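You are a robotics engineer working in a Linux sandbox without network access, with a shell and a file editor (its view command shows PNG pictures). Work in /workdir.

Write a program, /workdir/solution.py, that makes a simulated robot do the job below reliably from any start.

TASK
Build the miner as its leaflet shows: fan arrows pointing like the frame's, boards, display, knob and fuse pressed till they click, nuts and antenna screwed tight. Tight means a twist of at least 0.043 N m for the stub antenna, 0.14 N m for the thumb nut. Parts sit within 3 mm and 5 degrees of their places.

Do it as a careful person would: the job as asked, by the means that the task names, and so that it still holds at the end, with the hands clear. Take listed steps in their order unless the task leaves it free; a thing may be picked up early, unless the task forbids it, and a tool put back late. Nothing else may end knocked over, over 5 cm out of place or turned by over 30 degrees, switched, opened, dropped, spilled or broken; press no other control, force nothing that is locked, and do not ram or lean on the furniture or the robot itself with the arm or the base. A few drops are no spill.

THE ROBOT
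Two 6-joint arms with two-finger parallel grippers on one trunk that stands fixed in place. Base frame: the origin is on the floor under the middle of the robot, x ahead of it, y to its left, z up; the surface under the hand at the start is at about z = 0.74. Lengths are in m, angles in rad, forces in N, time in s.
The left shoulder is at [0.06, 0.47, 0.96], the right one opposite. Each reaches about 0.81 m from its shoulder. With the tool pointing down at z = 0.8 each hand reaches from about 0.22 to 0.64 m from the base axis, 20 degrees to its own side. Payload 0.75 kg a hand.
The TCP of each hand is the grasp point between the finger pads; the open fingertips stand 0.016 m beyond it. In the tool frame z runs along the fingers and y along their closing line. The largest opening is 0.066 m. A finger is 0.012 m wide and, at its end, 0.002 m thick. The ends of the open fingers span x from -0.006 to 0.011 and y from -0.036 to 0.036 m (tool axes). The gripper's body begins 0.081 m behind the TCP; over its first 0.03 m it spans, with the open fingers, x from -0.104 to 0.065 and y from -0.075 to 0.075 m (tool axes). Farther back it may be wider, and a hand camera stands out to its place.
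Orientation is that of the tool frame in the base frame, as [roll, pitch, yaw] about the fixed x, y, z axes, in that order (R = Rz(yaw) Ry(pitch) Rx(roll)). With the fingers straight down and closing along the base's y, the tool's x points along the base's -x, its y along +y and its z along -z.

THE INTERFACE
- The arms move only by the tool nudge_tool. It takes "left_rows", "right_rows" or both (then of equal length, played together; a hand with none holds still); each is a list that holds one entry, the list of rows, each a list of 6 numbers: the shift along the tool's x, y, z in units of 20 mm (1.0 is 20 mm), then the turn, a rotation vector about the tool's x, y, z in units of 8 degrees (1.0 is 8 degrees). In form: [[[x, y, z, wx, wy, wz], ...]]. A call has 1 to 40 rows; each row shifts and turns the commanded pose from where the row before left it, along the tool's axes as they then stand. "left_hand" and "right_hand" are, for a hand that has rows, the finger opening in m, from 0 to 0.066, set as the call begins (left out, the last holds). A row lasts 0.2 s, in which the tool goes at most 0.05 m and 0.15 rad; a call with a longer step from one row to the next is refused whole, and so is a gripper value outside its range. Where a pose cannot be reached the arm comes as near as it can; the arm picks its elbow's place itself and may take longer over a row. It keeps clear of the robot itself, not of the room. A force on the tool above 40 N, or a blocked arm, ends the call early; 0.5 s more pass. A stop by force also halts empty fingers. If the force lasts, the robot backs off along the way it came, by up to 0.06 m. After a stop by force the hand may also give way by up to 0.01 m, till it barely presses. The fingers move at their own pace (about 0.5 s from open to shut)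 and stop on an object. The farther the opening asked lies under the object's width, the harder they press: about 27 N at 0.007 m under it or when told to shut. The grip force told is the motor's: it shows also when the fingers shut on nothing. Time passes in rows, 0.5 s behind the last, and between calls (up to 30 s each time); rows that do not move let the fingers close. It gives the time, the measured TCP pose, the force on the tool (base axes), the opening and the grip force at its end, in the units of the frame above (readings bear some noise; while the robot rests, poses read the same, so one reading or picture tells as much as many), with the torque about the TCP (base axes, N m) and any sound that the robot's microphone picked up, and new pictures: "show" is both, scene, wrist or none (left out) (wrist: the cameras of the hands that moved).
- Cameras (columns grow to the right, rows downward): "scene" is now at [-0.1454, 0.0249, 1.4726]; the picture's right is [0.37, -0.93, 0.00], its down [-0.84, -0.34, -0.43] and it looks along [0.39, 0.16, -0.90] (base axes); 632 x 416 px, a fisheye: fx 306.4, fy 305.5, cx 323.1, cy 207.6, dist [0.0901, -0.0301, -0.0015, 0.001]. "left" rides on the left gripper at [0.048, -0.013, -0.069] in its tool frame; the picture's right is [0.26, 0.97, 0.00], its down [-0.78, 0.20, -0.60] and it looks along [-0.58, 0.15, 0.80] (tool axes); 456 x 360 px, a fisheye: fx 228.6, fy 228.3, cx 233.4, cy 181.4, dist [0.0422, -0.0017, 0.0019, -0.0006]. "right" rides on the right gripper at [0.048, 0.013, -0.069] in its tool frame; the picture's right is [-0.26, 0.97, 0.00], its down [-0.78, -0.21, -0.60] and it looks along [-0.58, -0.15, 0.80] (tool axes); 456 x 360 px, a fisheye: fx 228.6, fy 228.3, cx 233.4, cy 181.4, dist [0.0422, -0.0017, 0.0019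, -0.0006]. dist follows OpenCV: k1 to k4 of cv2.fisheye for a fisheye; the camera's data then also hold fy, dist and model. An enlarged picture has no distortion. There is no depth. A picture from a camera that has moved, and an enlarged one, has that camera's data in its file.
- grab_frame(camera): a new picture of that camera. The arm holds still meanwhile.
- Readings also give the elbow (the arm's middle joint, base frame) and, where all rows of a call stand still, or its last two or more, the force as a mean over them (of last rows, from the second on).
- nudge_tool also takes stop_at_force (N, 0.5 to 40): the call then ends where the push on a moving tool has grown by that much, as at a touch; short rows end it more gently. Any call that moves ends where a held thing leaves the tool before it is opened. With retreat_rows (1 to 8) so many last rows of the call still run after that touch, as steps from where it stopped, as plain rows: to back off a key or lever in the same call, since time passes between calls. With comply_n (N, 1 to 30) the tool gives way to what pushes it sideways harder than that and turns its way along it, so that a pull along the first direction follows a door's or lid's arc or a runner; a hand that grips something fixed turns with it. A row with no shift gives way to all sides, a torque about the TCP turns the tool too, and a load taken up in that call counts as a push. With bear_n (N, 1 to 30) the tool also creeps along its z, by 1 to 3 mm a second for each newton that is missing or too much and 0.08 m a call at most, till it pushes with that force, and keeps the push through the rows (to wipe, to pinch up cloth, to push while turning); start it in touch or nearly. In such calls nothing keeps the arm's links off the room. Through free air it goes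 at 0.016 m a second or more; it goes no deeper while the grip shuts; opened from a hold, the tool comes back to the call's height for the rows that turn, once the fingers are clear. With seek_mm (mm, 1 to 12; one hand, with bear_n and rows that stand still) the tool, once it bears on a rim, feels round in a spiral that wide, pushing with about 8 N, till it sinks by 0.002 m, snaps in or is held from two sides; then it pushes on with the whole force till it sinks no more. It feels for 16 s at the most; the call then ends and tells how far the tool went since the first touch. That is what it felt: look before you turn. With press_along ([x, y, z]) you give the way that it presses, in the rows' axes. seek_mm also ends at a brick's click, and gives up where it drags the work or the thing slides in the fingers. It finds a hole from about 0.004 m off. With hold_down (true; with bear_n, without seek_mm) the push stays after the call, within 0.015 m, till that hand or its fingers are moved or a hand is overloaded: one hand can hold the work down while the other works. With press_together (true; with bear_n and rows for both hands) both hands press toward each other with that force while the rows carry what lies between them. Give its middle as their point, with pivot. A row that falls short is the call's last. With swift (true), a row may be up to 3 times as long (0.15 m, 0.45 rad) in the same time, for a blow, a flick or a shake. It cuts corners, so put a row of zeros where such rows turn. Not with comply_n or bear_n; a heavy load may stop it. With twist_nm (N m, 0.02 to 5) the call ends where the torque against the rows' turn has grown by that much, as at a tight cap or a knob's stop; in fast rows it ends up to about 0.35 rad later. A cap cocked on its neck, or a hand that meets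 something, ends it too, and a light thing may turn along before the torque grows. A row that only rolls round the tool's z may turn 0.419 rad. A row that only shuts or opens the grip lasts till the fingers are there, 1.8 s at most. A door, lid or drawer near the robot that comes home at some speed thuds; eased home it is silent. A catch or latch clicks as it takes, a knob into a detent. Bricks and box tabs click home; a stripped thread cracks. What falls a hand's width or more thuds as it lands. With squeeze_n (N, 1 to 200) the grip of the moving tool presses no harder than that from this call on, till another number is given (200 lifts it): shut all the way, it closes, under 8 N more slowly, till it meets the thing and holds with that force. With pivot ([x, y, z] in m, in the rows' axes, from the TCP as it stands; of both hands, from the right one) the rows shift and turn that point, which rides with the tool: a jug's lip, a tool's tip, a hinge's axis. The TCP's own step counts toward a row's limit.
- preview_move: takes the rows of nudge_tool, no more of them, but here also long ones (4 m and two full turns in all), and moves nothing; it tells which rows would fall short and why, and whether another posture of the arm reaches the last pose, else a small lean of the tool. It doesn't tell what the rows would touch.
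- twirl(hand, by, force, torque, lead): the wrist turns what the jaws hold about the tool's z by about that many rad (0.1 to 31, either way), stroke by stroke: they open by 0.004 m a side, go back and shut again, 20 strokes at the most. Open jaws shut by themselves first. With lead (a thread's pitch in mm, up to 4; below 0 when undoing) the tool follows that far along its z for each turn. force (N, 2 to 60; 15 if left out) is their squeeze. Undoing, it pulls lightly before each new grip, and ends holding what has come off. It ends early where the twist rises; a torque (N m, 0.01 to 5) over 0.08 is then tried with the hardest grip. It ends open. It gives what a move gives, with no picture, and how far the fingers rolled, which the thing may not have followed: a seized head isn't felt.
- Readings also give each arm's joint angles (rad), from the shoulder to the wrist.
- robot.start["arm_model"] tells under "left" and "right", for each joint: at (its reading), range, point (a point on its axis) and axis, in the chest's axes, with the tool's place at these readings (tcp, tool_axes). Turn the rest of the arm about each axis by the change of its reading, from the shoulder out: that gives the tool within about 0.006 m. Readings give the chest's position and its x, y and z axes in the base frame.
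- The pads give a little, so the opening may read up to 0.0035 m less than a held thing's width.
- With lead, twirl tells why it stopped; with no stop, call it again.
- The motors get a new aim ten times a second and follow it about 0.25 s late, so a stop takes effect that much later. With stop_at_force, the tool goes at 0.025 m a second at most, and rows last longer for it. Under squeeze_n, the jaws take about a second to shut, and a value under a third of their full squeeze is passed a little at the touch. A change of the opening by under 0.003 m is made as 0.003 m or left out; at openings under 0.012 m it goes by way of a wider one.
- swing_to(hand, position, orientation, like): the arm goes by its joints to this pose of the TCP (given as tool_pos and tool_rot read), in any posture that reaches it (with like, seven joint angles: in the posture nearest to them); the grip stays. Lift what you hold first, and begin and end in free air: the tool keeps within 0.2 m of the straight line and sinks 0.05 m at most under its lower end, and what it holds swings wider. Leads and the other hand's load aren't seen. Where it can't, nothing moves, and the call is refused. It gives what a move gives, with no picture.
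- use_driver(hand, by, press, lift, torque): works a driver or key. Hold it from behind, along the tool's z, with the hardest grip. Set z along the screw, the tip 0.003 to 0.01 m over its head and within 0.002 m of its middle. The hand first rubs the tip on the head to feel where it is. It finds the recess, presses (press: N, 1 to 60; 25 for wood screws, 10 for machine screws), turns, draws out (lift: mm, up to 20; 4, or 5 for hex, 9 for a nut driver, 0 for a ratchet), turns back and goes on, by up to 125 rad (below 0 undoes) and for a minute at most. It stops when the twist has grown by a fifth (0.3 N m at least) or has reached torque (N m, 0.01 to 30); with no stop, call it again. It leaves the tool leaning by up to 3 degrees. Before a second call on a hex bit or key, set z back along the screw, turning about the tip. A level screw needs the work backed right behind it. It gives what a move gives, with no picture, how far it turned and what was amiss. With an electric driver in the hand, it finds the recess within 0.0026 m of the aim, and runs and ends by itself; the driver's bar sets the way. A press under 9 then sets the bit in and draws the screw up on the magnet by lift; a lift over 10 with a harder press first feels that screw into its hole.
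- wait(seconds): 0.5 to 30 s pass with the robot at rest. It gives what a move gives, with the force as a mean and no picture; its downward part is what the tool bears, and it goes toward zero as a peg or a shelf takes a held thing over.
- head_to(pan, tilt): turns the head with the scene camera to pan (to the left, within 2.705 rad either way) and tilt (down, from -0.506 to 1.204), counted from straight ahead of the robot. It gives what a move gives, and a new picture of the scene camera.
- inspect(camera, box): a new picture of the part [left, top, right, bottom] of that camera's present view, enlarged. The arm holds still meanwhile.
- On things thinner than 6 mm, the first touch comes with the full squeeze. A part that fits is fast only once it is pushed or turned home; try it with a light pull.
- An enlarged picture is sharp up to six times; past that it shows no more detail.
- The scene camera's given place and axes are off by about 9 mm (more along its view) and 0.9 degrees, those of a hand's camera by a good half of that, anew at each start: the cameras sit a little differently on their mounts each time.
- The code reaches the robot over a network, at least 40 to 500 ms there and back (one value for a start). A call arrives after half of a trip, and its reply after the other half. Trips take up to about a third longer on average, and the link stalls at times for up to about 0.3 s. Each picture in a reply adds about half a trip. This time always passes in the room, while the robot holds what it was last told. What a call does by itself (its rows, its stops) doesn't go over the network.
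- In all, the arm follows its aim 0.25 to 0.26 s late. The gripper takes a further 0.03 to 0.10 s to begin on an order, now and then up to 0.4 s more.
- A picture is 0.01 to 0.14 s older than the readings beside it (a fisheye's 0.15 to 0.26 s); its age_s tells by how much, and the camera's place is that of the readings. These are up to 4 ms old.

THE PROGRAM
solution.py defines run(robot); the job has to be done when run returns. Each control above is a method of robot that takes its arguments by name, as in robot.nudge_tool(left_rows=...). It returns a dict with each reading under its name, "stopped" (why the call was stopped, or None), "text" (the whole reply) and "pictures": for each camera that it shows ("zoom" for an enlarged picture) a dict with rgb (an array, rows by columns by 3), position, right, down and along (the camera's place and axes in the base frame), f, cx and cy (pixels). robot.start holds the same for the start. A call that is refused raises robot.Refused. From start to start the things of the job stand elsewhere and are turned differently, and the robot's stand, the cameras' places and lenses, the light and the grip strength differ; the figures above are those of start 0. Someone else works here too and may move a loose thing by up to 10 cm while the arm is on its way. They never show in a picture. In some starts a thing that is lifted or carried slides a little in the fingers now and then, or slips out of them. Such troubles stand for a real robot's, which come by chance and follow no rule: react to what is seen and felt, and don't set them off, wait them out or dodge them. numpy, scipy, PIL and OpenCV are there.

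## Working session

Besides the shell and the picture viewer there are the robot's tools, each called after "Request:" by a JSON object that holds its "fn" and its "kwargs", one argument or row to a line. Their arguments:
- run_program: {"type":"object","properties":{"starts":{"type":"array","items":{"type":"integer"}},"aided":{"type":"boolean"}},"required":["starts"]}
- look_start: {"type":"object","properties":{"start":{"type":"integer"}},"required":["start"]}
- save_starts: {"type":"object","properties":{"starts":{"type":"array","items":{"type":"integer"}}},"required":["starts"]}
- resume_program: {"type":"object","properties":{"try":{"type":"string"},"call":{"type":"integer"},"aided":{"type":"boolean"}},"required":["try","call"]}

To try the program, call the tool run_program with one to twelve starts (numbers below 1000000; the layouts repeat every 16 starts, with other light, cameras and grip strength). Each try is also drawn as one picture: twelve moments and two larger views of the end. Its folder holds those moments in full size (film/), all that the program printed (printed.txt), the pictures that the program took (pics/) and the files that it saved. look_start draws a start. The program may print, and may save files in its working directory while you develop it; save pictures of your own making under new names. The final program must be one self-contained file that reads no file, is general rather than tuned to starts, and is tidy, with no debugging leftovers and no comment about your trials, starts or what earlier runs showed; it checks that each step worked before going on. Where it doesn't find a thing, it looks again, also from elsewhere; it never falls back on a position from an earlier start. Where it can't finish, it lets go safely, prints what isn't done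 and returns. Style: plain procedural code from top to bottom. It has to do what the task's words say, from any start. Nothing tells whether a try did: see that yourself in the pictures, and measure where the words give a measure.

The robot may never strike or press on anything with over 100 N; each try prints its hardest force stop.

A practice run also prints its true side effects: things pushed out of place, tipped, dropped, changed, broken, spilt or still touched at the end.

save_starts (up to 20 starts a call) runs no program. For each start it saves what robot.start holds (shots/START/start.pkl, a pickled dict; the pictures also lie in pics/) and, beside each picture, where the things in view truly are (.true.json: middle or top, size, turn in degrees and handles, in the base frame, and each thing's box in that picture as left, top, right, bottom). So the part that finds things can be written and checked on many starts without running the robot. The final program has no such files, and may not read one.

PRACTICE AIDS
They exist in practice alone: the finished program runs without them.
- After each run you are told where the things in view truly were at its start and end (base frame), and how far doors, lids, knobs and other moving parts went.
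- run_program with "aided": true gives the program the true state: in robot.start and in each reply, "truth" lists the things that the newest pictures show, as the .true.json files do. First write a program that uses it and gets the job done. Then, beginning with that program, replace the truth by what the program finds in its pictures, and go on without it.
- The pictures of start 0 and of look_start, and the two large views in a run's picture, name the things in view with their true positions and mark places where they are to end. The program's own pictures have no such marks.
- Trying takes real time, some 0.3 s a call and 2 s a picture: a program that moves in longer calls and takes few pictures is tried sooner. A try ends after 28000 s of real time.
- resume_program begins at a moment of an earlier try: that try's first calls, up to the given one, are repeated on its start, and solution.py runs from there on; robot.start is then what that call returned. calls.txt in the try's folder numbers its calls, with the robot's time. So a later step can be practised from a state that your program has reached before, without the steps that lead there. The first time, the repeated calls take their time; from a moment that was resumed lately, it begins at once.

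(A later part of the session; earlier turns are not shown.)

```bash
cd /workdir; cat src/40_vision.py src/50_kin.py src/55_motion.py
```

```text
# ---------------------------------------------------------------- fitting models to pictures

CHANNELS = np.array([[0.5, 0.6, 0.4], [2.0, -2.0, 0.0], [0.8, 0.8, -1.6]], np.float32)


def tones(rgb):
    """Brightness and two colour differences, on a scale that also resolves dark things."""
    return np.sqrt(np.asarray(rgb, np.float32) / 255 + 0.004) @ CHANNELS.T


def camera_pose(picture):
    u, _, v = np.linalg.svd(np.array([picture["right"], picture["down"], picture["along"]]).T)
    return pose(picture["position"], u @ v)


def make_shot(picture, T):
    """An enlarged picture with the pose T of its camera."""
    return Record(rgb=picture["rgb"], tones=tones(cv2.GaussianBlur(picture["rgb"].astype(np.float32), (0, 0), 0.7)),
                  f=picture["f"], centre=np.array([picture["cx"], picture["cy"]]), T=T,
                  size=np.array(picture["rgb"].shape[1::-1]), smaller={})


def reduced(shot, k):
    if k == 1:
        return shot
    w, h = shot.size // k
    small = cv2.resize(shot.tones[:h * k, :w * k], (int(w), int(h)), interpolation=cv2.INTER_AREA)
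    return Record(tones=cv2.GaussianBlur(small, (0, 0), 0.6), f=shot.f / k, centre=(shot.centre + 0.5) / k - 0.5,
                  T=shot.T, size=np.array([w, h]))


def pixels(shot, points):
    c = apply(inv(shot.T), points)
    return shot.centre + shot.f * c[..., :2] / np.maximum(c[..., 2:], 0.005)


def rays(shot, uv):
    """Directions through pixels, scaled to one unit of depth."""
    uv = np.atleast_2d(uv)
    return np.c_[(uv - shot.centre) / shot.f, np.ones(len(uv))] @ shot.T[:3, :3].T


def on_level(shot, uv, z):
    d = rays(shot, uv)
    return shot.T[:3, 3] + d * ((z - shot.T[2, 3]) / np.minimum(d[:, 2], -1e-3))[:, None]


def cast(scene, shot, uv):
    """Depth, expected colour and owner of what the (model, pose) pairs of a scene show at these pixels."""
    depth, owner = np.full(len(uv), np.inf), np.full(len(uv), -1)
    colour = np.tile(np.array(MAT, float), (len(uv), 1))
    world, panes = rays(shot, uv), []
    u, v = uv.T.copy()
    for k, (m, T) in enumerate(scene):
        corners = pixels(shot, apply(T, m.corners))
        low, high = np.minimum.reduceat(corners, m.first), np.maximum.reduceat(corners, m.first)
        near = np.flatnonzero((uv >= low.min(0)).all(1) & (uv <= high.max(0)).all(1))
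        if not len(near):
            continue
        inside = ((u[near] >= low[:, :1]) & (u[near] <= high[:, :1]) & (v[near] >= low[:, 1:]) & (v[near] <= high[:, 1:]))
        eye, local = apply(inv(T), shot.T[:3, 3]), world[near] @ T[:3, :3]
        for j in np.flatnonzero(inside.any(1)):
            s, i = m.solids[j], near[inside[j]]
            slope = s.normals @ local[inside[j]].T
            t = (s.offsets - s.normals @ eye)[:, None] / np.where(np.abs(slope) < 1e-9, 1e-9, slope)
            entry = np.where(slope < 0, t, -np.inf)
            t_in = entry.max(0)
            hit = (t_in < np.where(slope >= 0, t, np.inf).min(0)) & (t_in > 0) & (t_in < depth[i])
            if s.clear:
                panes.append((i[hit], t_in[hit], s.colour))
            elif hit.any():
                upward = s.normals[entry[:, hit].argmax(0)] @ T[2, :3]
                i = i[hit]
                depth[i], owner[i] = t_in[hit], k
                colour[i] = s.colour * (0.5 + 0.5 * np.maximum(upward, 0) ** 3)[:, None]
    for i, t, tint in panes:
        i = i[t < depth[i]]
        colour[i] = 0.8 * colour[i] + 0.2 * tint
    return depth, colour, owner


def edge_samples(m, T, shot, others=(), count=700, veils=()):
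    """Points on the edges that the picture should show, with their normals and expected change of tone."""
    eye = apply(inv(T), shot.T[:3, 3]) - m.starts
    front_a, front_b = (m.face_a * eye).sum(1) > 0, (m.face_b * eye).sum(1) > 0
    edges = np.flatnonzero((front_a != front_b) | (front_a & m.sharp))
    a, b = pixels(shot, apply(T, m.starts[edges])), pixels(shot, apply(T, m.ends[edges]))
    length = np.minimum(norm(b - a), 3 * shot.size[0])
    length *= (np.maximum(a, b) > 0).all(1) & (np.minimum(a, b) < shot.size).all(1)
    marks = np.arange(0.5, length.sum(), max(2.0, length.sum() / (3 * count)))
    j = np.searchsorted(np.cumsum(length), marks)
    t = 1 - (np.cumsum(length)[j] - marks) / length[j]
    points = m.starts[edges[j]] + t[:, None] * (m.ends - m.starts)[edges[j]]
    uv, normal = pixels(shot, apply(T, points)), unit((b - a)[j])[:, ::-1] * (1, -1)
    z = apply(inv(shot.T) @ T, points)[:, 2]
    keep = np.flatnonzero((uv > 3).all(1) & (uv < shot.size - 4).all(1) & (z > 0.02))
    uv, normal, z = uv[keep], normal[keep], z[keep]
    depth, colour, owner = cast([(m, T), *others, *veils], shot, np.vstack([uv, uv - 1.2 * normal, uv + 1.2 * normal]))
    before, after = tones(colour).reshape(3, -1, 3)[1:]
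    change = after - before
    seen = (depth[:len(uv)] > z - 0.25 * MM - z / shot.f) & (norm(change) > 0.03)
    owner = owner.reshape(3, -1)
    seen &= (owner <= len(others)).all(0)
    seen = np.flatnonzero(seen)
    seen = seen[np.unique(np.linspace(0, len(seen) - 1, min(count, len(seen))).astype(int))]
    return Record(points=points[keep[seen]], uv=uv[seen], normal=normal[seen], change=unit(change[seen]),
                  trust=np.minimum(norm(change[seen]) / 0.2, 1.0), edge=edges[j[keep[seen]]], t=t[keep[seen]])


def edge_candidates(e, shot, reach):
    """Where the picture has an edge across each sample: (sample, offset in pixels, strength)."""
    steps = np.arange(-reach - 2, reach + 3)
    profile = 0
    for aside in (-1.2, 0, 1.2):
        p = (e.uv + aside * e.normal[:, ::-1] * (1, -1))[:, None] + steps[:, None] * e.normal[:, None]
        profile = profile + cv2.remap(shot.tones, p.astype(np.float32), None, cv2.INTER_LINEAR,
                                      borderMode=cv2.BORDER_REPLICATE) / 3
    slope = (profile[:, 2:] - profile[:, :-2]) / 2
    along = (slope * e.change[:, None]).sum(2)
    size = np.sqrt((slope ** 2 * (1, 0.5, 0.5)).sum(2))
    left, mid, right = size[:, :-2], size[:, 1:-1], size[:, 2:]
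    i, s = np.nonzero((mid > left) & (mid >= right) & (mid > 0.006))
    offset = s - reach + 0.5 * (left - right)[i, s] / (left - 2 * mid + right)[i, s]
    agree = along[i, s + 1] / norm(slope[i, s + 1])
    return i, offset, mid[i, s] ** 2 / (mid[i, s] ** 2 + 0.018 ** 2) * np.clip(0.45 + 0.65 * agree, 0.08, 1)


def edge_slopes(e, T, shot):
    """How far each sample moves along its normal, in pixels, for a step of the pose."""
    world = apply(T, e.points)
    c = apply(inv(shot.T), world)
    g = np.c_[e.normal, -(e.normal * c[:, :2]).sum(1) / c[:, 2]] * (shot.f / c[:, 2:]) @ shot.T[:3, :3].T
    return np.c_[g, np.cross(world - T[:3, 3], g)]


def snap(m, T, shot, prior, cov, reach, others=(), veils=(), count=600):
    """One round of pulling the model's edges onto the picture's within `reach` pixels."""
    e = edge_samples(m, T, shot, others, count, veils)
    total, trust = len(e.uv), e.trust
    if total < 12:
        return Record(T=T, score=0.0, info=np.zeros((6, 6)), count=total)
    J, (i, offset, strength) = edge_slopes(e, T, shot), edge_candidates(e, shot, reach)
    firm, drift, step = np.linalg.inv(cov), gap(prior, T), np.zeros(6)
    share = trust * min(1.0, 150 / total)
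    for width in np.r_[np.geomspace(reach / 2.2, 0.7, 9), 0.7, 0.7]:
        match = strength * np.exp(-0.5 * ((offset - (J @ step)[i]) / width) ** 2)
        weight = match * strength / (np.bincount(i, match * strength, total)[i] + 0.15)
        info = J.T @ (J * (share * np.bincount(i, weight, total))[:, None]) / (2 * width) ** 2
        pull = J.T @ (share * np.bincount(i, weight * offset, total)) / (2 * width) ** 2
        step = np.linalg.solve(info + firm, pull - firm @ drift)
    best = np.zeros(total)
    np.maximum.at(best, i, strength * np.exp(-0.5 * (offset - (J @ step)[i]) ** 2))
    return Record(T=moved(T, step), score=best @ trust / trust.sum(), info=info, count=total)


def slide(m, T, shot, reach, others=(), veils=(), keep=1):
    """The best poses found by shifting the model's outline across the picture by up to `reach` pixels."""
    e = edge_samples(m, T, shot, others, 260, veils)
    if len(e.uv) < 12:
        return []
    if not hasattr(shot, "slopes"):
        shot.slopes = np.concatenate([cv2.Sobel(shot.tones, cv2.CV_32F, a, 1 - a) / 8 for a in (1, 0)], axis=2)
    padded = cv2.copyMakeBorder(shot.slopes, reach, reach, reach, reach, cv2.BORDER_CONSTANT)
    windows = np.lib.stride_tricks.sliding_window_view(padded, (2 * reach + 1,) * 2, (0, 1))
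    u, v = np.round(e.uv).astype(int).T
    wanted = (e.normal[:, :, None] * e.change[:, None]).reshape(-1, 6).astype(np.float32)
    along = np.maximum(np.einsum("ncij,nc->nij", windows[v, u], wanted), 0)
    score = np.tensordot(e.trust, along / (along + 0.03), 1) / e.trust.sum()
    peaks = np.argwhere(score >= cv2.dilate(score, np.ones((5, 5))))
    peaks = peaks[np.argsort(-score[tuple(peaks.T)])[:keep]]
    depth = apply(inv(shot.T) @ T, e.points)[:, 2].mean()
    return [(score[i, j], shifted(T, shot.T[:3, :2] @ (j - reach, i - reach) * depth / shot.f)) for i, j in peaks]


def grain(shot, point):
    """The size of a pixel at a point, in millimetres."""
    return max(apply(inv(shot.T), point)[2], 0.04) / shot.f / MM


def coarse(shot, point, mm):
    """The picture, reduced till a pixel at the point is about `mm` wide."""
    k = int(np.clip(round(mm / grain(shot, point)), 1, 10))
    if k not in shot.smaller:
        shot.smaller[k] = reduced(shot, k)
    return shot.smaller[k]


def fit(m, prior, cov, shot, slack, others=(), veils=()):
    """The pose of a model that is expected near `prior`, at most about `slack` millimetres off."""
    middle, size = apply(prior, m.middle), norm(m.high - m.low) / MM
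    found, pixel = Record(T=prior), min(slack / 5, size / 50)
    if slack > 5 * max(pixel, grain(shot, middle)) or slack > 3:
        small = coarse(shot, middle, min(slack / 12, size / 40))
        pixel = grain(small, middle)
        starts = [T for _, T in slide(m, prior, small, int(slack / pixel) + 2, others, veils, 2)] or [prior]
        found = max((snap(m, T, small, prior, cov, 6, others, veils, 300) for T in starts), key=lambda f: f.score)
    finest = max(grain(shot, middle), 0.16)
    for pixel in np.geomspace(max(pixel, finest), finest, int(np.log2(max(pixel / finest, 1)) + 1.5)):
        found = snap(m, found.T, coarse(shot, middle, pixel), prior, cov, 5, others, veils, 400)
    return snap(m, found.T, coarse(shot, middle, finest), prior, cov, 3, others, veils)


# ---------------------------------------------------------------- the arms' geometry

SHOULDER = np.array([0.06, 0.47, 0.96])
UPPER_ARM = np.array([0.05955, 0.0, 0.3])
FOREARM, HAND = 0.3, 0.2
LOWEST_JOINTS = np.array([-1.9, -1.0, 0.42, -1.6, 0.25, -2.98])
HIGHEST_JOINTS = np.array([1.9, 1.19, 2.7, 1.6, 2.14, 2.98])
SAG = np.array([2.4, 1.7]) * DEG
PLAY = np.array([0.2, 0.7, 0.27, 0.2, 0.15, 0.25]) * DEG


def shoulder(side):
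    return SHOULDER * (1, side, 1)


def linkage(side, q):
    """Elbow, wrist and tool pose for joint angles; `side` is 1 on the left and -1 on the right."""
    q = np.moveaxis(q, -1, 0)
    upper = rz(-side * q[0]) @ ry(q[1])
    fore = upper @ ry(q[2] - np.pi / 2)
    elbow = shoulder(side) + upper @ UPPER_ARM
    wrist = elbow + FOREARM * fore[..., 0]
    R = fore @ rx(-side * q[3]) @ ry(q[4]) @ rx(-side * q[5]) @ ry(np.pi / 2)
    return elbow, wrist, pose(wrist + HAND * R[..., 2], R)


def tool_at(side, q):
    return linkage(side, q)[2]


def joints_for(side, T):
    """The joint angles for tool poses; the arm is stretched out toward those that lie too far."""
    d = T[..., :3, 3] - HAND * T[..., :3, 2] - shoulder(side)
    upper, crook = norm(UPPER_ARM), np.arctan2(UPPER_ARM[0], UPPER_ARM[2])
    span = np.clip(norm(d), 0.05, upper + FOREARM - 1e-6)
    q0 = -side * np.arctan2(d[..., 1], d[..., 0])
    q1 = (np.arctan2(norm(d[..., :2]), d[..., 2]) - crook
          - np.arccos((upper ** 2 + span ** 2 - FOREARM ** 2) / (2 * upper * span)))
    q2 = np.pi + crook - np.arccos((upper ** 2 + FOREARM ** 2 - span ** 2) / (2 * upper * FOREARM))
    M = flipped(rz(-side * q0) @ ry(q1 + q2 - np.pi / 2)) @ T[..., :3, :3] @ ry(-np.pi / 2)
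    return np.stack([q0, q1, q2, -side * np.arctan2(M[..., 1, 0], -M[..., 2, 0]), np.arccos(np.clip(M[..., 0, 0], -1, 1)),
                     -side * np.arctan2(M[..., 0, 1], M[..., 0, 2])], axis=-1)


def true_tool(arm, q):
    """Where the tool really is when the joints read q."""
    return arm.base @ tool_at(arm.side, q + arm.offsets)


def posture(arm, T):
    """What the joints have to read for the tool to really be at T."""
    return joints_for(arm.side, inv(arm.base) @ T) - arm.offsets


def leeway(arm, q):
    """How far a posture is from the nearest limit, in radians; below zero it is out of reach."""
    both = np.minimum(q, q + arm.offsets), np.maximum(q, q + arm.offsets)
    return np.minimum(both[0] - LOWEST_JOINTS, HIGHEST_JOINTS - both[1]).min(-1)


def sag(side, q):
    """How far shoulder and elbow hang below their command."""
    elbow, wrist, T = linkage(side, q)
    load, hang = (wrist + T[..., :3, 3]) / 2, np.zeros(np.shape(q))
    hang[..., 1] = SAG[0] * norm((load - shoulder(side))[..., :2])
    hang[..., 2] = SAG[1] * norm((load - elbow)[..., :2])
    return hang


def pointing_down(yaw, lean=0.0):
    """The tool's axes with its x toward `yaw` and its fingers leaning toward its x."""
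    return rz(yaw) @ rx(np.pi) @ ry(lean)


# ---------------------------------------------------------------- talking to the robot

def read_pose(reply, name):
    return pose(reply[name + "_tool_pos"], Rotation.from_euler("xyz", reply[name + "_tool_rot"]).as_matrix())


def take_readings(job, reply):
    for arm in job.arms:
        told = np.delete(reply[arm.name + "_joint angles"], 2)
        solved = joints_for(arm.side, read_pose(reply, arm.name))
        arm.q = solved if np.abs(solved - told).max() < 1.0 * DEG else told
        arm.opening = reply[arm.name + "_opening"] / MM
        arm.squeeze = reply[arm.name + "_finger_force"]
        arm.force = np.array(reply[arm.name + "_contact_force"])


def call(job, control, **arguments):
    reply = getattr(job.robot, control)(**arguments)
    called(job, control, arguments, reply)  #D
    if control != "inspect":
        take_readings(job, reply)
    return reply


def tool(arm):
    return true_tool(arm, arm.q)


def other(job, arm):
    return job.arms[arm is job.arms[0]]


# ---------------------------------------------------------------- moving an arm

def on_grid(T):
    """A pose as the robot stores it, so that the commanded pose can be followed without drift."""
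    angles = np.round(Rotation.from_matrix(T[:3, :3]).as_euler("xyz"), 3)
    return np.round(T[:3, 3], 4), angles


def aim_pose(arm, aim):
    p, angles = on_grid(tool_at(arm.side, aim))
    return pose(p, Rotation.from_euler("xyz", angles).as_matrix())


def rows_to(A, B):
    step = gap(A, B)
    n = int(max(norm(step[:3]) / 0.048, norm(step[3:]) / 0.145)) + 1
    rows = []
    for k in range(n):
        R = moved(A, step * k / n)[:3, :3]
        rows.append(np.r_[R.T @ step[:3] / 0.02, R.T @ step[3:] / (8 * DEG)] / n)
    return rows


def play(job, arm, aims, rest=1, opening=None, **options):
    """Commands the joint angles `aims`, a row each, and then stands still for `rest` rows."""
    rows = []
    for aim in aims:
        rows += rows_to(aim_pose(arm, arm.aim), aim_pose(arm, aim))
        arm.aim = aim
    rows += [np.zeros(6)] * rest
    if opening is not None:
        options[arm.name + "_hand"] = float(np.clip(opening, 0, 66)) * MM
    while rows:
        reply = call(job, "nudge_tool", **{arm.name + "_rows": [np.array(rows[:40]).tolist()]}, **options)
        rows = rows[40:]
        if reply["stopped"]:
            lose_aim(arm)
            break
    return reply


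def lose_aim(arm):
    """After the robot has moved the command by itself, it is known only from the readings."""
    arm.goal, arm.lead, arm.sure = arm.q.copy(), np.zeros(6), False
    arm.aim = arm.goal - sag(arm.side, arm.goal)


def swing(job, arm, q):
    """Goes to a posture by the robot's own means, which also makes the commanded pose known."""
    aim = q - sag(arm.side, q)
    p, angles = on_grid(tool_at(arm.side, aim))
    call(job, "swing_to", hand=arm.name, position=p.tolist(), orientation=angles.tolist(),
         like=np.insert(aim, 2, 0).tolist())
    arm.goal, arm.aim, arm.lead, arm.sure = q.copy(), aim, np.zeros(6), True


def follow(job, arm, path, free=True, **options):
    """Takes the joints through a path of postures, each commanded ahead by its sag and friction.

    What they still lack at the end of a move through free air corrects the friction that is allowed for."""
    aims, swept = [], np.abs(path[-1] - path[max(-len(path), -8)])
    for q in path:
        arm.lead = np.clip(arm.lead + 3 * (q - arm.goal), *arm.play)
        arm.goal = q
        aims.append(q - sag(arm.side, q) + arm.lead)
    reply = play(job, arm, aims, **options)
    lack = arm.goal - arm.q
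    if free and arm.sure and np.abs(lack).max() < 1.5 * DEG:
        arm.play += 0.3 * lack * (arm.lead == arm.play) * (swept > 0.7 * DEG)
        arm.play = np.sort(arm.play, axis=0)
    return reply


def eased(n):
    t = np.arange(1, n + 1) / n
    return t - 0.8 * np.sin(2 * np.pi * t) / (2 * np.pi)


def straight(arm, T, pace):
    """The postures of a straight line to the tool pose T, about `pace` millimetres apart."""
    start = true_tool(arm, arm.goal)
    step = gap(start, T)
    n = int(max(norm(step[:3]) / (pace * MM), norm(step[3:]) / min(0.08, pace * DEG))) + 1
    return posture(arm, np.array([moved(start, t * step) for t in eased(n)]))


def line(job, arm, T, pace=8, **options):
    path = straight(arm, T, pace)
    if leeway(arm, path).min() < -0.1:
        raise Trouble("a straight move leaves the arm's reach")
    return follow(job, arm, path, **options)


def set_fingers(job, arm, opening, rows=4, **options):
    return play(job, arm, [], rest=rows, opening=opening, **options)


def slopes(arm, point):
    """How `point` of the tool shifts and turns with each joint."""
    here = true_tool(arm, arm.q + np.vstack([np.zeros(6), 1e-5 * np.eye(6)])) @ pose(point)
    return gap(here[:1], here[1:]).T / 1e-5


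def miss(arm, T, point):
    """The step that the tool lacks to be at T, taken at `point` of the tool."""
    return gap(tool(arm) @ pose(point), T @ pose(point))


def step_joints(job, arm, step, rows=3, **options):
    """Turns some joints a little, first taking up their friction. The others stay where they stick."""
    way = np.sign(step)
    slack = np.where(way > 0, arm.play[1], arm.play[0]) - (arm.aim + sag(arm.side, arm.q) - arm.q)
    change = step + way * np.maximum(0, 0.8 * way * slack)
    reply = play(job, arm, arm.aim + eased(rows)[:, None] * change, **options)
    arm.goal, arm.lead = arm.q.copy(), arm.aim + sag(arm.side, arm.q) - arm.q
    return reply


JERK = np.array([0.05, 0.12, 0.2, 0.2, 0.25, 0.2]) * DEG
JOINT_SETS = [[j for j in range(6) if k >> j & 1] for k in range(1, 64)]


def steer(job, arm, T, point=(0, 0, 0), across=0.7, height=2.0, turned=0.9, tries=4):
    """Corrects the tool by its readings, with as few joints as will do, till `point` is where it would be at T."""
    allowed = np.r_[across * MM, across * MM, height * MM, np.full(3, turned * DEG)]
    for k in range(tries + 1):
        J, error = slopes(arm, point) / allowed[:, None], miss(arm, T, point) / allowed
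        trace(job, arm, 'steer', k, error)  #D
        if max(norm(error[:2]), abs(error[2]), norm(error[3:])) < 1:
            return True
        options = []
        for joints in JOINT_SETS:
            step, A = np.zeros(6), J[:, joints]
            step[joints] = np.linalg.solve(A.T @ A + np.eye(len(joints)) / (3 * DEG) ** 2, A.T @ error)
            options.append((norm(J @ step - error) ** 2 + 0.4 * ((A * JERK[joints]) ** 2).sum(), step))
        if k < tries:
            step_joints(job, arm, min(options, key=lambda o: o[0])[1], rows=2, rest=0)
    return False
```

```bash
cd /workdir; cat src/60_sight.py src/65_plan.py src/70_start.py
```

```text
# ---------------------------------------------------------------- taking pictures

def make_eye(name, picture, arm=None, reply=None):
    """A camera. `mount` is where it is said to sit, on its hand or in the room, and `error` what that is off by."""
    mount = camera_pose(picture) if arm is None else inv(read_pose(reply, name)) @ camera_pose(picture)
    lens = {key: picture[key] for key in ("f", "fy", "cx", "cy", "dist")}
    return Record(name=name, arm=arm, mount=mount, error=np.zeros(6), size=np.array(picture["rgb"].shape[1::-1]), **lens)


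def eye_pose(eye, q=None, mount=None):
    T = moved(eye.mount if mount is None else mount, eye.error)
    return T if eye.arm is None else true_tool(eye.arm, eye.arm.q if q is None else q) @ T


def wide_pixels(eye, T, points):
    c = apply(inv(T), points)
    off = norm(c[..., :2]) + 1e-9
    angle = np.arctan2(off, c[..., 2])
    bent = angle * (1 + sum(k * angle ** (2 * n + 2) for n, k in enumerate(eye.dist)))
    return (eye.cx, eye.cy) + c[..., :2] * (bent / off)[..., None] * (eye.f, eye.fy)


def shoot(job, eye, points, margin=10):
    """An enlarged picture of these points with `margin` millimetres round them, or None if they are out of view."""
    T = eye_pose(eye)
    uv = wide_pixels(eye, T, np.atleast_2d(points))
    half = np.ptp(uv, axis=0).max() / 2 + margin * MM * eye.f / norm(points - T[:3, 3]).mean()
    half = np.clip(half, eye.size[0] / 12, 0.4 * eye.size[1])
    centre = (uv.min(0) + uv.max(0)) / 2
    if (centre < 0).any() or (centre > eye.size).any():
        return None
    centre = np.clip(centre, half, eye.size - half)
    area = np.round(np.r_[centre - half, centre + half]).astype(int).tolist()
    picture = call(job, "inspect", camera=eye.name, box=area)["pictures"]["zoom"]
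    q = None if eye.arm is None else eye.arm.q.copy()
    mount = eye.mount if eye.arm is None else inv(tool_at(eye.arm.side, q)) @ camera_pose(picture)
    shot = make_shot(picture, eye_pose(eye, q, mount))
    shot.eye, shot.q, shot.mount = eye, q, mount
    return shot


def hands(job):
    """Both hands as (model, pose) pairs."""
    return [(hand_model(arm.side, round(arm.opening)), tool(arm)) for arm in job.arms]


# ---------------------------------------------------------------- calibration

ARM_DOUBT = np.r_[[6 * MM] * 3, [0.5 * DEG] * 3, [2.2 * DEG] * 6]
EYE_DOUBT = np.r_[[7 * MM] * 3, [0.7 * DEG] * 3]


def record_sighting(job, shot, found, mark):
    """Keeps a fit of landmark number `mark`, or of the hand's own fingers if that is None."""
    jitter = lever(found.T[:3, 3] - shot.T[:3, 3])
    cov = (np.linalg.inv(found.info + np.linalg.inv(spread(30, 20))) + spread(0.12, 0.12)
           + jitter @ spread(0.1, 0.02) @ jitter.T)
    job.sightings.append(Record(eye=shot.eye, q=shot.q, mount=shot.mount, seen=inv(shot.T) @ found.T, mark=mark,
                                weight=np.linalg.cholesky(np.linalg.inv(cov)).T))


def set_calibration(job, x):
    job.calibration = x
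    for k, arm in enumerate(job.arms):
        pivot = pose(shoulder(arm.side))
        arm.base, arm.offsets = moved(pivot, x[12 * k:12 * k + 6]) @ inv(pivot), x[12 * k + 6:12 * k + 12]
    for k, eye in enumerate(job.eyes):
        eye.error = x[24 + 6 * k:30 + 6 * k]


def landmark(job, mark):
    x, y, yaw = job.calibration[42 + 3 * mark:45 + 3 * mark]
    return pose((x, y, TABLE), rz(yaw))


def add_landmark(job, T):
    job.calibration = np.r_[job.calibration, T[:2, 3], heading(T)]
    return (len(job.calibration) - 45) // 3


def misfits(job, x):
    set_calibration(job, x)
    seen = np.array([eye_pose(s.eye, s.q, s.mount) @ s.seen for s in job.sightings])
    known = np.array([true_tool(s.eye.arm, s.q) if s.mark is None else landmark(job, s.mark) for s in job.sightings])
    return (np.array([s.weight for s in job.sightings]) @ gap(known, seen)[..., None])[..., 0]


def calibrate(job):
    """Finds the errors of arms and cameras that bring all sightings into agreement."""
    x = job.calibration
    firm = np.r_[1 / ARM_DOUBT, 1 / ARM_DOUBT, np.tile(1 / EYE_DOUBT, 3), np.full(len(x) - 42, 0.01)] ** 2
    for softness in (1e6, 400, 30, 12):
        r = misfits(job, x)
        J = np.array([(misfits(job, x + 1e-6 * d) - r).ravel() / 1e-6 for d in np.eye(len(x))])
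        w = np.repeat(1 / (1 + (r ** 2).sum(1) / softness), 6)
        x = x - np.linalg.solve((J * w) @ J.T + np.diag(firm), (J * w) @ r.ravel() + firm * x)
    return norm(misfits(job, x))


# ---------------------------------------------------------------- keeping clear

STAND = model([box(DARK, -300, 185, -700, 700, 700, 835)])
LINK = model([box(DARK, -30, 330, -32, 32, -32, 32)])
FAR = 50 * MM


@lru_cache(None)
def hand_dots(side, opening):
    """Points on a hand, and the extra room that each of them needs."""
    solids = hand_model(side, opening).solids
    tips, rest = dotted(model(solids[:12]), 5), dotted(model(solids[12:]), 18)
    return np.vstack([tips, rest]), np.r_[np.clip(-0.08 * tips[:, 2], 0, 4 * MM), np.full(len(rest), 7 * MM)]


def distances(points, obstacles):
    """How far each point is from the nearest obstacle, up to FAR."""
    flat = points.reshape(-1, 3)
    nearest = np.full(len(flat), FAR)
    for m, T in obstacles:
        corners = apply(T, m.outline)
        i = np.flatnonzero(((flat > corners.min(0) - FAR) & (flat < corners.max(0) + FAR)).all(1))
        local = apply(inv(T), flat[i])
        for centre, half in zip(m.centres, m.halves) if len(i) else ():
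            d = np.abs(local - centre) - half
            nearest[i] = np.minimum(nearest[i], norm(np.maximum(d, 0)) + np.minimum(d.max(1), 0))
    return nearest.reshape(points.shape[:-1])


def carried(T, points):
    """The same points under each of several poses."""
    return points @ flipped(T[..., :3, :3]) + T[..., None, :3, 3]


def arm_bodies(arm):
    elbow, wrist, _ = linkage(arm.side, arm.q)
    d = wrist - elbow
    bodies = [(hand_model(arm.side, round(arm.opening)), tool(arm)),
              (LINK, pose(elbow, rz(np.arctan2(d[1], d[0])) @ ry(-np.arcsin(d[2] / FOREARM))))]
    return bodies + ([(arm.held.model, tool(arm) @ arm.grip)] if arm.held else [])


def obstacles(job, skip=()):
    return [(STAND, pose())] + job.scenery + [(t.model, t.T) for t in job.things
                                              if t.T is not None and t.state != "held" and not any(t is s for s in skip)]


def hand_room(arm, T, opening, things):
    """The room that is left round the hand at each of the tool poses T."""
    dots, extra = hand_dots(arm.side, round(opening))
    points = carried(T, dots)
    return (np.minimum(distances(points, things), points[..., 2] - TABLE) - extra).min(-1)


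def arm_room(job, arm, q, opening=None, shy=True):
    """The room round the hand, its load and the forearm in each of the postures q."""
    T, things = true_tool(arm, q), obstacles(job)
    neighbour = arm_bodies(other(job, arm)) if shy else []
    elbow, wrist, _ = linkage(arm.side, q)
    forearm = np.linspace(elbow, wrist, 7, axis=-2)
    opening = arm.opening if opening is None else opening
    room = [hand_room(arm, T, opening, things), 3 * (hand_room(arm, T, opening, neighbour) - 25 * MM),
            10 * (distances(forearm, things + neighbour).min(-1) - 37 * MM)]
    if arm.held:
        points = carried(T @ arm.grip, arm.held.dots)
        room.append(np.minimum(distances(points, things + neighbour), points[..., 2] - TABLE).min(-1))
    return np.min(room, axis=0)


def route(arm, goal, lift, pace):
    """Postures from the arm's present one to `goal`, in an arc that raises the shoulder by `lift`."""
    t = np.linspace(0, 1, 200)[:, None]
    across = np.clip((t - 0.15) / 0.7, 0, 1) if lift else t
    path = arm.goal + (3 - 2 * across) * across ** 2 * (goal - arm.goal)
    path[:, 1:2] -= lift * np.sin(np.minimum(4 * np.minimum(t, 1 - t), 1) * np.pi / 2)
    T = tool_at(arm.side, path)
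    steps = gap(T[:-1], T[1:])
    rows = np.r_[0, np.cumsum(np.maximum(norm(steps[:, :3]) / 0.025, norm(steps[:, 3:]) / 0.08) / pace + 1e-9)]
    marks = eased(int(rows[-1]) + 2) * rows[-1]
    return np.array([np.interp(marks, rows, joint) for joint in path.T]).T


def travel(job, arm, goal, pace=1.0, **options):
    """Goes to a posture through free air."""
    if not arm.sure:
        swing(job, arm, arm.goal)
    wanted = min(20 * MM, arm_room(job, arm, np.array([arm.goal, goal])).min() - 2 * MM)
    for lift in (0, 0.08, 0.16, 0.28, 0.42):
        path = route(arm, goal, lift, pace)
        if arm_room(job, arm, path).min() >= wanted:
            return follow(job, arm, path, **options)
    neighbour = other(job, arm)
    if np.abs(neighbour.goal - PARKED).max() < 0.05 or job.yielding:
        raise Trouble("there is no free way for the %s arm" % arm.name)
    job.yielding = True
    try:
        travel(job, neighbour, PARKED)
    finally:
        job.yielding = False
    return travel(job, arm, goal, pace, **options)


PARKED = np.array([-0.4, -0.41, 1.86, 0.0, 1.7, -0.4])


# ---------------------------------------------------------------- places to look from

def viewpoints(job, arm, target, ranges):
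    """Free postures in which the hand's camera sees `target` past the fingers, and the camera's places."""
    yaw, lean, aside, away = (a.ravel() for a in np.meshgrid(
        np.arange(0, 360, 20) * DEG, np.arange(-45, 31, 15) * DEG, np.array([-20, 0, 20]) * DEG, ranges))
    R = pointing_down(yaw, lean) @ rx(aside)
    camera = moved(arm.eye.mount, arm.eye.error)[:3, 3]
    T = pose(target - (R @ (camera + away[:, None] * unit(np.array([-0.3, 0.08 * arm.side, 0.95])))[..., None])[..., 0], R)
    q = posture(arm, T)
    good = (leeway(arm, q) > 0.03) & (T[:, 0, 3] > 0.22) & (T[:, 2, 3] > TABLE + 0.04)
    return q[good], carried(T[good], camera[None])[:, 0]


def first_free(job, arm, postures, room=25 * MM):
    for k in range(0, len(postures), 25):
        free = np.flatnonzero(arm_room(job, arm, postures[k:k + 25]) > room)
        if len(free):
            return k + free[0]
    return None


# ---------------------------------------------------------------- getting ready

def new_thing(kind, m, T=None):
    return Record(kind=kind, model=m, T=T, state="loose", dots=dotted(m, 6))


def new_job(robot):
    job = Record(robot=robot, things=[], scenery=[], sightings=[], yielding=False)
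    job.arms = [Record(name=name, side=side, held=None, play=np.array([-PLAY, PLAY]))
                for name, side in (("left", 1), ("right", -1))]
    take_readings(job, robot.start)
    for arm in job.arms:
        arm.eye = make_eye(arm.name, robot.start["pictures"][arm.name], arm, robot.start)
    for arm in sorted(job.arms, key=lambda a: -a.side * tool_at(a.side, a.q)[1, 3]):
        swing(job, arm, PARKED)
    job.head = make_eye("scene", call(job, "head_to", pan=0.0, tilt=0.9)["pictures"]["scene"])
    job.eyes = [arm.eye for arm in job.arms] + [job.head]
    set_calibration(job, np.zeros(42))
    return job


def sight_fingers(job, arm):
    """Finds how the hand's camera sits by looking at the fingers."""
    for opening in (66, 36):
        set_fingers(job, arm, opening)
        m, T = model(finger_solids(arm.opening)), tool(arm)
        shot = shoot(job, arm.eye, apply(T, np.array([[0, -44, 0], [0, 44, 0]]) * MM))
        tries = [fit(m, moved(T, np.r_[shift * T[:3, 2], 0, 0, 0]), spread(7, 1.2), shot, 16) for shift in (0, -6 * MM, 6 * MM)]
        found = max(tries, key=lambda f: f.score)
        log(arm.name, 'fingers', mmdeg(gap(pose(), inv(T) @ found.T)), [round(f.score, 2) for f in tries]); show('fing', shot, [(m, found.T)])  #D
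        if found.score > 0.3:
            record_sighting(job, shot, found, None)
    set_fingers(job, arm, 66, rows=1)


def sight_frame(job, eye, slack):
    """Takes a picture of the frame and keeps the fit for the calibration."""
    T = landmark(job, job.mark)
    shot = shoot(job, eye, apply(T, FRAME.outline), slack / 2)
    if shot is None:
        return False
    turns = (0, -3 * DEG, 3 * DEG) if slack > 12 else (0,)
    found = max((fit(FRAME, T @ at(R=rz(a)), spread(slack / 2, slack / 8), shot, slack, veils=hands(job)) for a in turns),
                key=lambda f: f.score)
    log(eye.name, 'frame', mmdeg(gap(T, found.T)), round(found.score, 2), found.count); show('frame', shot, [(FRAME, found.T)])  #D
    if found.score > 0.45 and found.count > 200:
        record_sighting(job, shot, found, job.mark)
        return True
    return False


def learn_arm(job, arm, count):
    """Looks at the frame from postures that differ as much as they can, to learn the arm's errors."""
    postures, _ = viewpoints(job, arm, job.frame.T[:3, 3] + 0.04 * UP, (0.22, 0.28, 0.35))
    postures = postures[:: len(postures) // 300 + 1]
    postures = postures[arm_room(job, arm, postures) > 28 * MM]
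    weights = np.array([2, 2, 1.5, 1.5, 1.5, 1])
    chosen = [postures[norm((postures - np.median(postures, axis=0)) * weights).argmin()]]
    while len(chosen) < count:
        chosen.append(postures[np.min([norm((postures - q) * weights) for q in chosen], axis=0).argmax()])
    sightings = 0
    for q in chosen[:1] + sorted(chosen[1:], key=lambda q: q[5]):
        travel(job, arm, q, rest=3)
        if sight_frame(job, arm.eye, (34, 20, 14, 8)[min(sightings, 3)]):
            sightings += 1
            r = calibrate(job)
            log('   misfit', r[-1].round(1), r.max().round(1))  #D
    job.frame.T = landmark(job, job.mark)
    travel(job, arm, PARKED)
    if sightings < count // 2:
        raise Trouble("the %s hand's camera does not find the frame" % arm.name)
```

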